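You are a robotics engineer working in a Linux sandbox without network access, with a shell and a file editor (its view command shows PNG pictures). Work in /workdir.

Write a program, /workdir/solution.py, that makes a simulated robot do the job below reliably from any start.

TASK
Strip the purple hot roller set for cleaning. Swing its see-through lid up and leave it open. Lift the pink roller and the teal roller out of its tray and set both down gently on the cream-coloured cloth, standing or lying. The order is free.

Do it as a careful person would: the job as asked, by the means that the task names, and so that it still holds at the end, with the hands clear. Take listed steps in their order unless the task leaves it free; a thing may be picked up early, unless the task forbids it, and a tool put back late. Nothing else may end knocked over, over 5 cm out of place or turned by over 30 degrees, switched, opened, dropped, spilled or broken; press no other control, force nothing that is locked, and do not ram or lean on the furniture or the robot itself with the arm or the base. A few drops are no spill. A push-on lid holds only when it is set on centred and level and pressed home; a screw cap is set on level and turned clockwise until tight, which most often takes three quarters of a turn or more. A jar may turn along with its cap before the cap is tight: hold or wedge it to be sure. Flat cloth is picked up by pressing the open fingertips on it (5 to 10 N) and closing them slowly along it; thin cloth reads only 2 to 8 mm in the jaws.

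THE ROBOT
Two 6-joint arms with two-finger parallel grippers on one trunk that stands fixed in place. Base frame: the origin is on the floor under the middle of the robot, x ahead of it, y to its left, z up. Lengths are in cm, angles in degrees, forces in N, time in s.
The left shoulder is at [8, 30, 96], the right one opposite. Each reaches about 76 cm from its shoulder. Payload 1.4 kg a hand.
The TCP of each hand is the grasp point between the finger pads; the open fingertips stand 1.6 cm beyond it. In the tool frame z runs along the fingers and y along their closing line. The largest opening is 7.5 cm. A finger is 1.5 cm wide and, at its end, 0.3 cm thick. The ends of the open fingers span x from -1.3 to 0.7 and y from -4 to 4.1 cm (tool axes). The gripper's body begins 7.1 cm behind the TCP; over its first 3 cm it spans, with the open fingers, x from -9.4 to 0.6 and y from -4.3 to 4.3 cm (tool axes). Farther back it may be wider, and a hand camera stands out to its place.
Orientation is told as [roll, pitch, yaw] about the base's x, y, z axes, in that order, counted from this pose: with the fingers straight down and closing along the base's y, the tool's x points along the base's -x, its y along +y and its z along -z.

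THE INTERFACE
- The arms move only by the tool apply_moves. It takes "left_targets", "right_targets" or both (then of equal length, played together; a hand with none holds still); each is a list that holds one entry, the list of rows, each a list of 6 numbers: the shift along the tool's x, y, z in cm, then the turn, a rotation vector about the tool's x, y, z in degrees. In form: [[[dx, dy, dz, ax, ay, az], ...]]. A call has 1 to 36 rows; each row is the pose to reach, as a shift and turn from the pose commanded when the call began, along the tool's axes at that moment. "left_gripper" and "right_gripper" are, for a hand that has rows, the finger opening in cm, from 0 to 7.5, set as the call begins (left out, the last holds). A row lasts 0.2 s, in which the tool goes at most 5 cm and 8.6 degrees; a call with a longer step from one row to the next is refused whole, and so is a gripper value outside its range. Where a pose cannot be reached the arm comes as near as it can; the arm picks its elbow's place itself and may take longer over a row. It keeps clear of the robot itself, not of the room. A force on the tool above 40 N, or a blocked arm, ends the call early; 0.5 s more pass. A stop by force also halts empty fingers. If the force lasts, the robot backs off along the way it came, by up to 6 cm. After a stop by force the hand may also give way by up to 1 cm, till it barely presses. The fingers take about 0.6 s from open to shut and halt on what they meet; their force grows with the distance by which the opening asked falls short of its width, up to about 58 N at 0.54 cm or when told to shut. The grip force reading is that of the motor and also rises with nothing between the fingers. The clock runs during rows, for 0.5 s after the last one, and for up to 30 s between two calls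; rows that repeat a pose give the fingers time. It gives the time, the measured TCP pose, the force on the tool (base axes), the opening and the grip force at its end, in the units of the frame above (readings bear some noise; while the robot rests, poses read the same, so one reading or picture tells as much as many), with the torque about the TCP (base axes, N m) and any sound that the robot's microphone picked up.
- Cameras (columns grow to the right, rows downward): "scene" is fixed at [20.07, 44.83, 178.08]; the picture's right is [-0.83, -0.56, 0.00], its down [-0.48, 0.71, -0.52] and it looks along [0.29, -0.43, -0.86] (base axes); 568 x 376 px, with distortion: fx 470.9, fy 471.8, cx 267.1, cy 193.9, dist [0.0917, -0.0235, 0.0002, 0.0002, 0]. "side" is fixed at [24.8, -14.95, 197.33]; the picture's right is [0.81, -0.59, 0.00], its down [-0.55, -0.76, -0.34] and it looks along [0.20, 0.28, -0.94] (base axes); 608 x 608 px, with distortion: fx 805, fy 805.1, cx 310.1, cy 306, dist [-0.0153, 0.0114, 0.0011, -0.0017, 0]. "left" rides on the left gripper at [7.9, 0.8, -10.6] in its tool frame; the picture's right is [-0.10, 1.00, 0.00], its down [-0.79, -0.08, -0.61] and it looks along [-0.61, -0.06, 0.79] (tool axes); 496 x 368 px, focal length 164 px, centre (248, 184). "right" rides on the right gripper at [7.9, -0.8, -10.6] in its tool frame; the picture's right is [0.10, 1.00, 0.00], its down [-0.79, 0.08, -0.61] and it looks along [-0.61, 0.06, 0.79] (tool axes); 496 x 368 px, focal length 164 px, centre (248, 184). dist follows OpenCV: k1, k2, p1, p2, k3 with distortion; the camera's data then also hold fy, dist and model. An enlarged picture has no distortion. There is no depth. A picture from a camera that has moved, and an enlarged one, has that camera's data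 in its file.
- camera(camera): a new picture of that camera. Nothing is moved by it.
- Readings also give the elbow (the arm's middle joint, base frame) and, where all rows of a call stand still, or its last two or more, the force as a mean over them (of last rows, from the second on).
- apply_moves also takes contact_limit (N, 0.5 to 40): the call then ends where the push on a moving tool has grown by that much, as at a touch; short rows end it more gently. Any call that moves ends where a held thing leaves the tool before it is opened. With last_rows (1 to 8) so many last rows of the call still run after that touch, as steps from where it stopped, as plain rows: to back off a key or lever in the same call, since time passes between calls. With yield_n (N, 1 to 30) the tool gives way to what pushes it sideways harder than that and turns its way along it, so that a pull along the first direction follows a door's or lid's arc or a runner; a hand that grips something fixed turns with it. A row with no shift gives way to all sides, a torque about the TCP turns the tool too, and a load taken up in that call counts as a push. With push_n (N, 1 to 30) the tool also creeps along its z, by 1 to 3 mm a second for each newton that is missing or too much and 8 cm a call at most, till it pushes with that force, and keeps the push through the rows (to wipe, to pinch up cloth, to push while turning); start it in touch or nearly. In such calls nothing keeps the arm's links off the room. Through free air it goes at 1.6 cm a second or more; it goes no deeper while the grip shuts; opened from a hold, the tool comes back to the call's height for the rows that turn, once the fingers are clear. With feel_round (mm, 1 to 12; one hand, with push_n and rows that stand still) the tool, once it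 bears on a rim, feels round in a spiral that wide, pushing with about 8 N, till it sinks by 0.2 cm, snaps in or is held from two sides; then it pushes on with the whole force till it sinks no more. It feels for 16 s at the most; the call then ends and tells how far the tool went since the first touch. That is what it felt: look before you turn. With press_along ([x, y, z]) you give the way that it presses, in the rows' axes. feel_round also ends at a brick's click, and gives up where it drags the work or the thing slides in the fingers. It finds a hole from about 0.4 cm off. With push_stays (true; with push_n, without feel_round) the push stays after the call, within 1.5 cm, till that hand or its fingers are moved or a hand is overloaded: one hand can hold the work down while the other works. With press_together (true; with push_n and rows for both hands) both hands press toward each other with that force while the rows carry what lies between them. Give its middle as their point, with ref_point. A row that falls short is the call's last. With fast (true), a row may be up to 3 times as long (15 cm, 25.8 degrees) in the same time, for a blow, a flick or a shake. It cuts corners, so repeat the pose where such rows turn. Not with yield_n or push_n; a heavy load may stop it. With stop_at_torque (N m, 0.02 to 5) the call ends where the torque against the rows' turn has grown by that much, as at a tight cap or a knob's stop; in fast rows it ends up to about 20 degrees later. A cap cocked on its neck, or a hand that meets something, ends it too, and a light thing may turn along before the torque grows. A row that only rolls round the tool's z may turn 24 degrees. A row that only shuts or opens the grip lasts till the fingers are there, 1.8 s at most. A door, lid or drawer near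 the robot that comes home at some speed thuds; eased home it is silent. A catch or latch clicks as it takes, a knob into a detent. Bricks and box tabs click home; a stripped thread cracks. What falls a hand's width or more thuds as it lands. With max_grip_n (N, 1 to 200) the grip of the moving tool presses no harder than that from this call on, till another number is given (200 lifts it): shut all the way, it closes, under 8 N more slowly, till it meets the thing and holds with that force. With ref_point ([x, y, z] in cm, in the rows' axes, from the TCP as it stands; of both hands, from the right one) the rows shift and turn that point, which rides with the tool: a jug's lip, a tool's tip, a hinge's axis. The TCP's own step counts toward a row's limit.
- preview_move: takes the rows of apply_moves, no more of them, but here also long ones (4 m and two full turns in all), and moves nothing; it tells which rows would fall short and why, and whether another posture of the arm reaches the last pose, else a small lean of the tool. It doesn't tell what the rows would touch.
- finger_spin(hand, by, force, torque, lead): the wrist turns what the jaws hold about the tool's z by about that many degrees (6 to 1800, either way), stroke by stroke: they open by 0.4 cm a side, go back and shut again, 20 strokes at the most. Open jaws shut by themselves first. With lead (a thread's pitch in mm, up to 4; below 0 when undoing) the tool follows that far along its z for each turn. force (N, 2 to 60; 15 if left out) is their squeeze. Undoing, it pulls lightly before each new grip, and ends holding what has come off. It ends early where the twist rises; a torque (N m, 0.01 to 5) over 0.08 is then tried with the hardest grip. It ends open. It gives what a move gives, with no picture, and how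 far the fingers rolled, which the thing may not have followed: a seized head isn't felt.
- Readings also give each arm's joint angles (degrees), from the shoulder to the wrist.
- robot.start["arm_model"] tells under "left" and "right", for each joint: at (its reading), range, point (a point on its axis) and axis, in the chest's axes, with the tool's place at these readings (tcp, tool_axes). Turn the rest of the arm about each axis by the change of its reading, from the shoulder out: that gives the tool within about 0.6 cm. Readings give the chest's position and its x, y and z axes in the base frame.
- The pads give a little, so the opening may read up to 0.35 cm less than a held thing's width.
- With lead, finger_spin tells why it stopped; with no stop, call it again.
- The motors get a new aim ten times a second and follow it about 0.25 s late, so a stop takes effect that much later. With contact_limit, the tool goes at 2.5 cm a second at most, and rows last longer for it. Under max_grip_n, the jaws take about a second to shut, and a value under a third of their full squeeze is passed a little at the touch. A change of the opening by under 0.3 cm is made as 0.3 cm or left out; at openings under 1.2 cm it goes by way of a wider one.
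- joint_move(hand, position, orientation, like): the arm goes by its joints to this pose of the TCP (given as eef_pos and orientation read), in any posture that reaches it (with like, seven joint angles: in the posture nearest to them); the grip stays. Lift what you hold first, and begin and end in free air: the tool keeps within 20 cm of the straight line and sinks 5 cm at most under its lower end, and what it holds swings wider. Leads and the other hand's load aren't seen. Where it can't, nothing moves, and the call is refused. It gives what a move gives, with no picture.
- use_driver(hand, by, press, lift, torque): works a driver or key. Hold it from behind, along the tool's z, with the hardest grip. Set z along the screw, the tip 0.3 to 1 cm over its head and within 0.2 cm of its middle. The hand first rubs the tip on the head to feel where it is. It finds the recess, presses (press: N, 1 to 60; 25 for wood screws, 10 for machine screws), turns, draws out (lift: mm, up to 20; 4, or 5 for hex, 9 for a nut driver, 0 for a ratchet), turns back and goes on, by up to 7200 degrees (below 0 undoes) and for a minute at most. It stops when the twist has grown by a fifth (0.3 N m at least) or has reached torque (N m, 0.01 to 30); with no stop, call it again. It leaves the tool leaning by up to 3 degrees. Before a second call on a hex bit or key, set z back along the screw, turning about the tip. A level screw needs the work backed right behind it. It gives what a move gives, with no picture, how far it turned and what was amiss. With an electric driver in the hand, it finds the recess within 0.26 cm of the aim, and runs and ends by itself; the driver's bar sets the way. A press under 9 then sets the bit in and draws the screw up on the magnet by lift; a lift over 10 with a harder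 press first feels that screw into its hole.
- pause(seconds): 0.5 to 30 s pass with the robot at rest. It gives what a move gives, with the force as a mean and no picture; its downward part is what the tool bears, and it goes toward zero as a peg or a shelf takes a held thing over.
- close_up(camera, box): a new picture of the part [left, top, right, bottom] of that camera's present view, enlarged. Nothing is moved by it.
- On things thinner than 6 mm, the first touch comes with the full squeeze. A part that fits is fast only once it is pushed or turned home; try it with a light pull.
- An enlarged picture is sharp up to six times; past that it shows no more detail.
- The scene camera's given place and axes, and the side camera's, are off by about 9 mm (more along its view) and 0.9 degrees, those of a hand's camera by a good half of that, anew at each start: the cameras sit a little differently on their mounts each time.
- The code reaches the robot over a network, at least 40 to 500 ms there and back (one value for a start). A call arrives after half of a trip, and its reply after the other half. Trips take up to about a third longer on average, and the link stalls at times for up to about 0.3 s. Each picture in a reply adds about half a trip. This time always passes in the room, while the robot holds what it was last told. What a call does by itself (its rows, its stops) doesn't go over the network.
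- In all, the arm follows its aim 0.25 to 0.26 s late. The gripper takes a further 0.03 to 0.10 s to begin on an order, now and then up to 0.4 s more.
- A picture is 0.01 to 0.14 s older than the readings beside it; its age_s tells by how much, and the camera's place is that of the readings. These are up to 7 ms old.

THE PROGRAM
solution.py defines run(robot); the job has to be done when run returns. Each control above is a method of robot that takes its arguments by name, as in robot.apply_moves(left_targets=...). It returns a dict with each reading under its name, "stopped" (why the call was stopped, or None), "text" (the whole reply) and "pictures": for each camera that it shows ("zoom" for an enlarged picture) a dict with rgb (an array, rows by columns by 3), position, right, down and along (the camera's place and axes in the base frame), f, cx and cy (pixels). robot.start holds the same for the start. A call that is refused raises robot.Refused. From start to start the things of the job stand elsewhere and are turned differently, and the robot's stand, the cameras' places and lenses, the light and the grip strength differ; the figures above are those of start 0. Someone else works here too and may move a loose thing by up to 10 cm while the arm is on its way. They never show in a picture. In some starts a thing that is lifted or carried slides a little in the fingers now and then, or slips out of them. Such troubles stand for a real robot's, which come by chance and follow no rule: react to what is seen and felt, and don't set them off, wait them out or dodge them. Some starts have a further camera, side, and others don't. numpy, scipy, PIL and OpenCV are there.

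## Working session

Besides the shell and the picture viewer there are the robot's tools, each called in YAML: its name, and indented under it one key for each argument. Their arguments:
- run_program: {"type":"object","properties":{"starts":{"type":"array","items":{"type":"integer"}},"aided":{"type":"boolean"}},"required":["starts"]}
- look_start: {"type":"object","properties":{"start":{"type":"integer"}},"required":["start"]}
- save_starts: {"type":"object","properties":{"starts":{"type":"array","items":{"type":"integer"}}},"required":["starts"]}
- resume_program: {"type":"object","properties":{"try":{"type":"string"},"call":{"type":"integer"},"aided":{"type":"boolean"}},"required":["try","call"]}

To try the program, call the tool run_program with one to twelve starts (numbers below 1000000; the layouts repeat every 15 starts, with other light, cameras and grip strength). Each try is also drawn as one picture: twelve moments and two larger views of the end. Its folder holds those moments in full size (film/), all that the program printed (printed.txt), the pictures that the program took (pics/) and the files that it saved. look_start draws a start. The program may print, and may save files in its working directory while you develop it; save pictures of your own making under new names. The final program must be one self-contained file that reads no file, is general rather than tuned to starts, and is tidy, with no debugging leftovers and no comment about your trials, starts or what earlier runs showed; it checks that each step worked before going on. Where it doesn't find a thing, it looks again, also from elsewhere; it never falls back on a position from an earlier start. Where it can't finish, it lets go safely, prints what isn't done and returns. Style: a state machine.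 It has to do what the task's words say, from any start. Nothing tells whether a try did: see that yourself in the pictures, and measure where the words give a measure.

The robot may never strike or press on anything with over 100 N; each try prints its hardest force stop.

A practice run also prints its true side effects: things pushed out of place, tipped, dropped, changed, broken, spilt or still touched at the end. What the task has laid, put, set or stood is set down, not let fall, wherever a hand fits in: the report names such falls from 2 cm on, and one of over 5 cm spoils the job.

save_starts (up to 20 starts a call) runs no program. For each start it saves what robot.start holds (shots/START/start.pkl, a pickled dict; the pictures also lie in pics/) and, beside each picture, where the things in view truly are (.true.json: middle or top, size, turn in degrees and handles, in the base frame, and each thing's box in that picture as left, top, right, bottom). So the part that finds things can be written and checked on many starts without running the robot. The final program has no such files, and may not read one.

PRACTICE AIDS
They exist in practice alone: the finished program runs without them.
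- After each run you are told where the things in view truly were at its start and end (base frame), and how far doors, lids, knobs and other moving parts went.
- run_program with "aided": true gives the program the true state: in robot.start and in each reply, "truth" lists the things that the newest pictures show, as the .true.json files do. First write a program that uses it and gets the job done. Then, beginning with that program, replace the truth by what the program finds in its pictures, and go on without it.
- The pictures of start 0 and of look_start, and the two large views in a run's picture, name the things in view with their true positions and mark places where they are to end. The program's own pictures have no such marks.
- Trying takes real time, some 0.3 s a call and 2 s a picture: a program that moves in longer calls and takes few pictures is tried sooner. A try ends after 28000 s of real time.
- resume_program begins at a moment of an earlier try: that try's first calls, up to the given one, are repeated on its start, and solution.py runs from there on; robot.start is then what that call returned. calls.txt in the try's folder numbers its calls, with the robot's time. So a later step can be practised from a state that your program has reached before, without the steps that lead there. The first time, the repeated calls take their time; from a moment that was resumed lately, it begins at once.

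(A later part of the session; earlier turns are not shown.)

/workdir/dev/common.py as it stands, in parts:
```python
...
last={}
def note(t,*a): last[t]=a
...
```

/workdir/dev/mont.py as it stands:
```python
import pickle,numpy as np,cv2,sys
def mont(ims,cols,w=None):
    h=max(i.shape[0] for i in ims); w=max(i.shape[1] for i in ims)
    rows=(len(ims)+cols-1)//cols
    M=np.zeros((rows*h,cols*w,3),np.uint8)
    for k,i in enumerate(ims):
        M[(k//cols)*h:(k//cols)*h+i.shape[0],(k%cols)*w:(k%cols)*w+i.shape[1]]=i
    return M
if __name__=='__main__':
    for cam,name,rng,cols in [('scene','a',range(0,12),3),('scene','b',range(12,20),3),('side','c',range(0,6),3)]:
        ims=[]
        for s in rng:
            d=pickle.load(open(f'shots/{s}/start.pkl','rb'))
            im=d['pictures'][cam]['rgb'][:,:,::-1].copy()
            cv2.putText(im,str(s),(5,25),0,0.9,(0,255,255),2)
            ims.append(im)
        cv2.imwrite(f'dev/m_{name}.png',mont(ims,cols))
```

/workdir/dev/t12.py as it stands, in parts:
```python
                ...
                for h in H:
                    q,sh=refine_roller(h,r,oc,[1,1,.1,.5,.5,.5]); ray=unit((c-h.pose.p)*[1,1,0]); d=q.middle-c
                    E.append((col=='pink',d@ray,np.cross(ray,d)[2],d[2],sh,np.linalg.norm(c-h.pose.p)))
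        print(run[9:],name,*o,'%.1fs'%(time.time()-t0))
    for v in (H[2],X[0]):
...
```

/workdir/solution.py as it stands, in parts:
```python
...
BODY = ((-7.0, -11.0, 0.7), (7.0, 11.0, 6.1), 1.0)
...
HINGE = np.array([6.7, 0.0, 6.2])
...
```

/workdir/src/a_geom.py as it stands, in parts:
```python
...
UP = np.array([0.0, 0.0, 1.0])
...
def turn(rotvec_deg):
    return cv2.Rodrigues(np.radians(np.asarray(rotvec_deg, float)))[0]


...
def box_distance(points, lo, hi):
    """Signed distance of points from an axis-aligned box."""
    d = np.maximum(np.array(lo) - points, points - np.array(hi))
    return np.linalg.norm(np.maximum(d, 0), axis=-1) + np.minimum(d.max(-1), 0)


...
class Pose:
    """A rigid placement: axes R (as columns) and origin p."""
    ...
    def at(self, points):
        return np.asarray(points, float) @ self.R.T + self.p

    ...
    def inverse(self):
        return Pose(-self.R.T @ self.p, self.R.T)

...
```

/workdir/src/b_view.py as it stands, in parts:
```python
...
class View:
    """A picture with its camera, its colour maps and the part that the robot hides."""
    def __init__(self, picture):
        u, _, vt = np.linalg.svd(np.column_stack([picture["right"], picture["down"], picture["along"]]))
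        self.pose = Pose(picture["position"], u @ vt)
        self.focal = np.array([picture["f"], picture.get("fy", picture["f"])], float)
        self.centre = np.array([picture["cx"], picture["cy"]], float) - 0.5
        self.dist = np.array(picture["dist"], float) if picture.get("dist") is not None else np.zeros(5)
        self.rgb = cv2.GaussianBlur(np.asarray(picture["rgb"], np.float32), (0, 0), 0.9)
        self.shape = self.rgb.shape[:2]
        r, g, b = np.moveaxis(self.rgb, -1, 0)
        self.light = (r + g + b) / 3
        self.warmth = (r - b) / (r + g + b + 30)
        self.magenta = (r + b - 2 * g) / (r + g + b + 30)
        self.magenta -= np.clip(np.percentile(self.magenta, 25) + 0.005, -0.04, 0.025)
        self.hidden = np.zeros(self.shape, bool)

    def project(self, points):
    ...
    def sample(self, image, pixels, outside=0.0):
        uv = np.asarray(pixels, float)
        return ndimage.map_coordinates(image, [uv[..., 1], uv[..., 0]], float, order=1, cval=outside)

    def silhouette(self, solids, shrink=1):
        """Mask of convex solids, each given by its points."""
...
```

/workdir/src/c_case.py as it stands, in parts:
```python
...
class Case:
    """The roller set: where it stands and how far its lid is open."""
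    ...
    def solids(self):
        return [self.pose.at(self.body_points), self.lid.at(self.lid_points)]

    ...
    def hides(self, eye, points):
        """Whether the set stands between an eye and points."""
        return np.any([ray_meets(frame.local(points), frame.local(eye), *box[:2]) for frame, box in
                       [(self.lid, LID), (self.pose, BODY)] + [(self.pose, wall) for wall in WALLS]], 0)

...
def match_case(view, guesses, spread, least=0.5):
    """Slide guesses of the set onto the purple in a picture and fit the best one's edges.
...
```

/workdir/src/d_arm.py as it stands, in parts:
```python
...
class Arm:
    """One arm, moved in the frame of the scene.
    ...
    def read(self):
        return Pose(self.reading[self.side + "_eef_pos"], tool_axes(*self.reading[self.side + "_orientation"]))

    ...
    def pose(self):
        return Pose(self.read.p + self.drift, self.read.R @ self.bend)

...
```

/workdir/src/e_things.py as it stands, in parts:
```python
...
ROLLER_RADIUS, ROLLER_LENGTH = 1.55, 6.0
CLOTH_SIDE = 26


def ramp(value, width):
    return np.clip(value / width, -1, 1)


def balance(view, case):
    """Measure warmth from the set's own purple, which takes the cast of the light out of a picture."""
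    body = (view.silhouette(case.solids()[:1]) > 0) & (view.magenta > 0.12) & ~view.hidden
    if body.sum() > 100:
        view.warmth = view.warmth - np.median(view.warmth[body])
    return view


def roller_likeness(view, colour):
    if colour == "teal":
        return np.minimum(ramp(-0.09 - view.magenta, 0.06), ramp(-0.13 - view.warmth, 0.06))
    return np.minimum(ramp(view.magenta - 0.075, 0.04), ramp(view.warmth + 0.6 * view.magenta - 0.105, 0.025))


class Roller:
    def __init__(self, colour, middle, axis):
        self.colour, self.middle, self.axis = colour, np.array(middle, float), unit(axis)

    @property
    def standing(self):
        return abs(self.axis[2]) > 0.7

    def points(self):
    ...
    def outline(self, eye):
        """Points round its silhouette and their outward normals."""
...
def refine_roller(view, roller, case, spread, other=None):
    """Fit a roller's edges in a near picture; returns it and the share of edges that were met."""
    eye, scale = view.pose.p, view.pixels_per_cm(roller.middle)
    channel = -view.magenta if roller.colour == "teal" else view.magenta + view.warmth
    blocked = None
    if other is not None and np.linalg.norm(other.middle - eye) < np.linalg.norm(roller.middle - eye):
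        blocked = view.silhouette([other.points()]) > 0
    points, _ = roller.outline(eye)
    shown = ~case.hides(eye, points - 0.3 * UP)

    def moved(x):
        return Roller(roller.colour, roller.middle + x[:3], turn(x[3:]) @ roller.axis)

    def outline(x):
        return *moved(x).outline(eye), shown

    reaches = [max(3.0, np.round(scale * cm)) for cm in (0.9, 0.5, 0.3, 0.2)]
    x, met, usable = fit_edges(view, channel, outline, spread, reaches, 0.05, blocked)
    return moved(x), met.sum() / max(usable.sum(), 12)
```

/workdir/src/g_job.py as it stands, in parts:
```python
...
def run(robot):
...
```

View /workdir/dev/v.png

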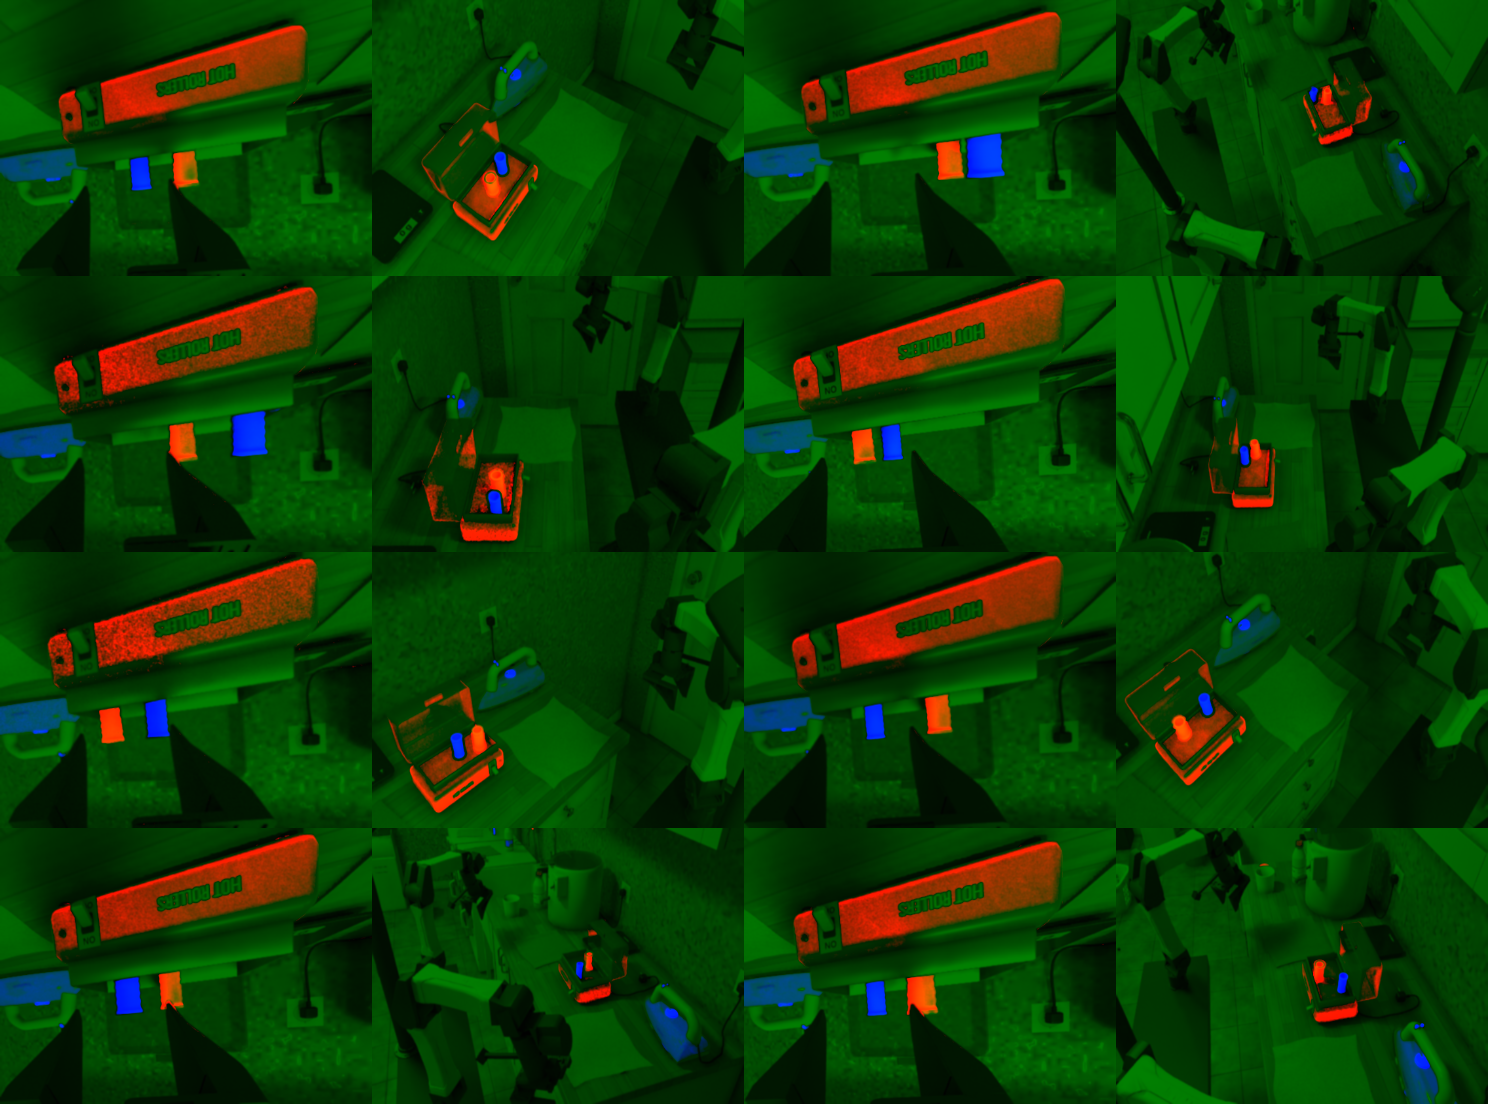

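```bash
cd /workdir; python3 - <<'EOF'
s=open('src/e_things.py').read()
old=s[s.index("def balance("):s.index("class Roller:")]
s=s.replace(old,'''def balance(view, case):
    """Measure warmth and shade from the set's own purple, which takes the light's cast out of a picture."""
    body = (view.silhouette(case.solids()[:1]) > 0) & (view.magenta > 0.12) & ~view.hidden
    if body.sum() > 100:
        view.reference = np.median(view.warmth[body]), np.median(view.light[body])
    return view


def roller_likeness(view, colour):
    warmth, shade = view.warmth - view.reference[0], np.log((view.light + 10) / (view.reference[1] + 10))
    if colour == "teal":
        return np.minimum(ramp(-0.09 - view.magenta, 0.06), ramp(-0.13 - warmth, 0.06))
    return np.minimum(ramp(view.magenta - 0.075, 0.04), ramp(warmth + 0.25 * view.magenta + 0.04 * shade - 0.065, 0.025))


''')
s=s.replace('''    def outline(x):
        return *moved(x).outline(eye), shown
''','''    def outline(x):
        points, normals = moved(x).outline(eye)
        return points + normals * (x[6] - ROLLER_SHIFT / scale), normals, shown
''').replace("turn(x[3:]) @ roller.axis","turn(x[3:6]) @ roller.axis").replace("outline, spread, reaches, 0.05, blocked)","outline, [*spread, 0.04], reaches, 0.05, blocked)")
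s=s.replace("CLOTH_SIDE = 26\n","ROLLER_SHIFT = 0.5\nCLOTH_SIDE = 26\n")
s+='''def cloth_evidence(view, case, places):
    """For places on the counter: cream (1), something else (-1) or not seen (0)."""
    ring = np.array([p for p in itertools.product(range(-18, 12, 2), range(-20, 21, 2), [0])
                     if 3 < box_distance(np.array(p), *BODY[:2]) < 11])

    def sampled(points):
        uv = view.project(points)
        shown = (view.sample(view.hidden.astype(np.float32), uv, 1.0) < 0.5) & ~case.hides(view.pose.p, points)
        return shown, [view.sample(image, uv) for image in (view.warmth, view.magenta, view.light)]

    shown, colours = sampled(case.pose.at(ring))
    if shown.sum() < 20:
        return np.zeros(places.shape[:-1])
    wood = shown & (colours[0] >= np.median(colours[0][shown]))
    bare = [np.median(colour[wood]) for colour in colours]
    shown, (warmth, magenta, light) = sampled(places)
    return shown * np.min([ramp(bare[0] - 0.045 - warmth, 0.02), ramp(warmth - bare[0] + 0.14, 0.02),
                           ramp(0.04 - np.abs(magenta - bare[1]), 0.015), ramp(light / bare[2] - 0.6, 0.3)], 0)


def find_cloth(views, case):
    """Places on the cream cloth, and how far inside its edge each lies; None if it is not seen."""
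    x, y = np.mgrid[-45:35, -75:65]
    places = case.pose.at(np.stack([x, y, 0 * x], -1))
    evidence = np.sum([cloth_evidence(view, case, places) for view in views], 0)
    evidence = np.clip(evidence, -1, 1).astype(np.float32)
    offsets = np.stack(np.mgrid[-24:25, -24:25], -1)
    best = (0, None, None)
    for yaw in range(-45, 45, 3):
        depth = -box_distance(offsets @ turn(yaw * UP)[:2, :2], [-CLOTH_SIDE / 2] * 2, [CLOTH_SIDE / 2] * 2)
        inner, border = (depth > 0.5).astype(np.float32), ((depth < -0.5) & (depth > -4)).astype(np.float32)
        score = (cv2.filter2D(evidence, -1, inner / inner.sum(), borderType=cv2.BORDER_CONSTANT)
                 - cv2.filter2D(np.maximum(evidence, 0), -1, border / border.sum(), borderType=cv2.BORDER_CONSTANT))
        if score.max() > best[0]:
            best = (score.max(), np.unravel_index(np.argmax(score), score.shape), yaw)
    value, middle, yaw = best
    note('cloth', float(value), places[middle] if middle else None, yaw, evidence)  #DEV
    return Pose(places[middle], turn((case.yaw + yaw) * UP)) if value > 0.35 else None


'''
open('src/e_things.py','w').write(s)
s=open('src/b_view.py').read()
s=s.replace("        self.hidden = np.zeros(self.shape, bool)\n","        self.reference = np.median(self.warmth) - 0.06, 0.7 * np.median(self.light)\n        self.hidden = np.zeros(self.shape, bool)\n")
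open('src/b_view.py','w').write(s)
s=open('dev/t12.py').read()
s=s.replace("[1,1,.1,.5,.5,.5]","[.6,.6,.1,.5,.5,.5]").replace("        print(run[9:],name,*o,'%.1fs'%(time.time()-t0))","        if name!='hand': print(run[9:],name,*o)")
open('dev/t12.py','w').write(s)
EOF
python3 dev/t12.py
cat > dev/t13.py <<'EOF'
from common import *
import json
ims=[]
for s in range(20):
    st=pickle.load(open(f'shots/{s}/start.pkl','rb'))
    T=[t for f in glob.glob(f'shots/{s}/pics/*.true.json') for t in json.load(open(f))['things']]
    tc=Case(Pose(np.array([t for t in T if t['name']=='hot roller lid'][0]['pivot'])-HINGE),0); c=np.mean([t for t in T if t['name']=='cotton handkerchief'][0]['corners'],0)
    class R: start=st
    arms=[Arm(R,h) for h in('left','right')]; o=[]
    for cam in('scene','side'):
        v=View(st['pictures'][cam]); v.hidden=v.silhouette([x for a in arms for x in a.solids()])>0
        f=match_case(v,[tc],[4,4,.5,.5,.5,3,.3],0.45)
        if f: v.pose=tc.pose@f.pose.inverse()@v.pose
        p=find_cloth([v],tc); val,_,yaw,ev=last['cloth']; o.append('%s %.2f %s %s'%(cam,val,None if p is None else (p.p-c)[:2],yaw))
        ims.append(cv2.resize(cv2.cvtColor((ev[::-1,::-1]*127+128).astype(np.uint8),cv2.COLOR_GRAY2BGR),None,fx=1.5,fy=1.5))
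    print(s,*o)
cv2.imwrite('dev/v.png',mont(ims,6))
EOF
python3 dev/t13.py
```

```text
start1 scene teal 0.76/0.69 [ 0.6 -0.5] pink 0.76/0.71 [-0.5  0.1]
start1 all teal 0.86/0.21 [ 0.1 -0. ] pink 0.89/0.28 [ 0.2 -0. ]
start3 scene teal 0.52/0.50 [0.1 0.9] pink 0.77/0.72 [0.3 1. ]
start3 all teal 0.63/0.01 [-0.8  0.1] pink 0.85/0.42 [0.2 0.3]
start7 scene teal 0.74/0.66 [ 0.3 -1.1] pink 0.76/0.71 [ 0.4 -1.9]
start7 all teal 0.68/0.17 [-0.1 -0. ] pink 0.75/0.25 [-0.4  0.1]
start8 scene teal 0.73/0.69 [-0.1 -0. ] pink 0.77/0.72 [-0.3  0.7]
start8 all teal 0.79/0.24 [-0.1  0.1] pink 0.86/0.35 [-0.1 -0. ]
start14 scene teal 0.77/0.72 [ 0.4 -0.1] pink 0.77/0.72 [ 0.4 -0.2]
start14 all teal 0.90/0.34 [-0.3  0.1] pink 0.84/0.65 [-0.5  0.1]
start20 scene teal 0.77/0.63 [ 0.4 -0.2] pink 0.77/0.71 [ 0.5 -0.1]
start20 all teal 0.90/0.66 [ 0.1 -0.1] pink 0.91/0.70 [ 0.3 -0. ]
start27 scene teal 0.46/0.52 [1.8 3.7] pink 0.63/0.58 [0.6 1.2]
start27 all teal 0.55/0.06 [0.1 0.1] pink 0.85/0.35 [-0.1 -0.1]
start39 scene teal 0.64/0.64 [-0.2 -0.1] pink 0.77/0.72 [0.  0.4]
start39 all teal 0.86/0.53 [-0.1 -0. ] pink 0.88/0.37 [0.  0.1]
30 32 [ 0.    0.35 -0.01  0.04  0.93 27.42] [0.   0.29 0.09 0.04 0.12 3.43] [ 0.    1.02  0.22  0.12  1.   32.15]
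31 32 [ 1.    0.21  0.02  0.03  0.94 26.8 ] [0.   0.28 0.08 0.05 0.07 2.79] [ 1.    0.74  0.31  0.12  1.   32.22]
0 scene 0.97 [-0.55  0.25] 0 side 0.94 [-0.55  0.25] 0
1 scene 0.96 [-0.55  0.25] 0 side 0.90 [-1.55  1.25] -3
2 scene 0.80 [-0.55  0.25] 0 side 0.89 [-0.55  1.25] -3
3 scene 0.81 [-0.55  0.25] 0 side 0.94 [-0.55  1.25] 0
4 scene 0.75 [-0.55  1.25] 0 side 0.92 [-0.55  0.25] 0
5 scene 0.00 None None side 0.93 [-0.55  1.25] -3
6 scene 0.73 [-0.55  2.25] -6 side 0.95 [-0.55  0.25] 0
7 scene 0.84 [-0.55  0.25] 0 side 0.45 [ 15.45 -33.75] 12
8 scene 0.83 [-0.55  0.25] 0 side 0.90 [-0.55  1.25] 0
9 scene 0.66 [-0.55  0.25] 0 side 0.94 [-0.55  1.25] 0
10 scene 0.84 [-0.55  0.25] 0 side 0.97 [-0.55  1.25] 0
11 scene 0.79 [-0.55  1.25] -3 side 0.56 [-0.55  0.25] -6
12 scene 0.88 [-0.55  0.25] 0 side 0.89 [-0.55  1.25] 0
13 scene 0.96 [-0.55  0.25] 0 side 0.40 [0.45 0.25] -6
14 scene 0.97 [-0.55  0.25] 0 side 0.44 [0.45 0.25] -6
15 scene 0.70 [-1.55  2.25] -9 side 0.31 None 0
16 scene 0.95 [-0.55  1.25] 0 side 0.98 [-0.55  1.25] 0
17 scene 0.94 [-0.55  0.25] 0 side 0.32 None 18
18 scene 0.65 [-0.55  1.25] -3 side 0.95 [-0.55  1.25] 0
19 scene 0.68 [-0.55  1.25] -3 side 0.94 [-0.55  1.25] -3
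```

```bash
cd /workdir; python3 - <<'EOF'
import cv2
im=cv2.imread('dev/v.png'); a=cv2.resize(cv2.imread('shots/5/pics/000_scene.png') if True else 0,(420,278)); b=cv2.resize(cv2.imread('shots/17/pics/000_side.png'),(420,278)); c=cv2.resize(cv2.imread('shots/15/pics/000_side.png'),(420,278))
import numpy as np
cv2.imwrite('dev/v.png',np.vstack([im,np.hstack([a,b,c])]))
EOF
```

```text
(no output)
```

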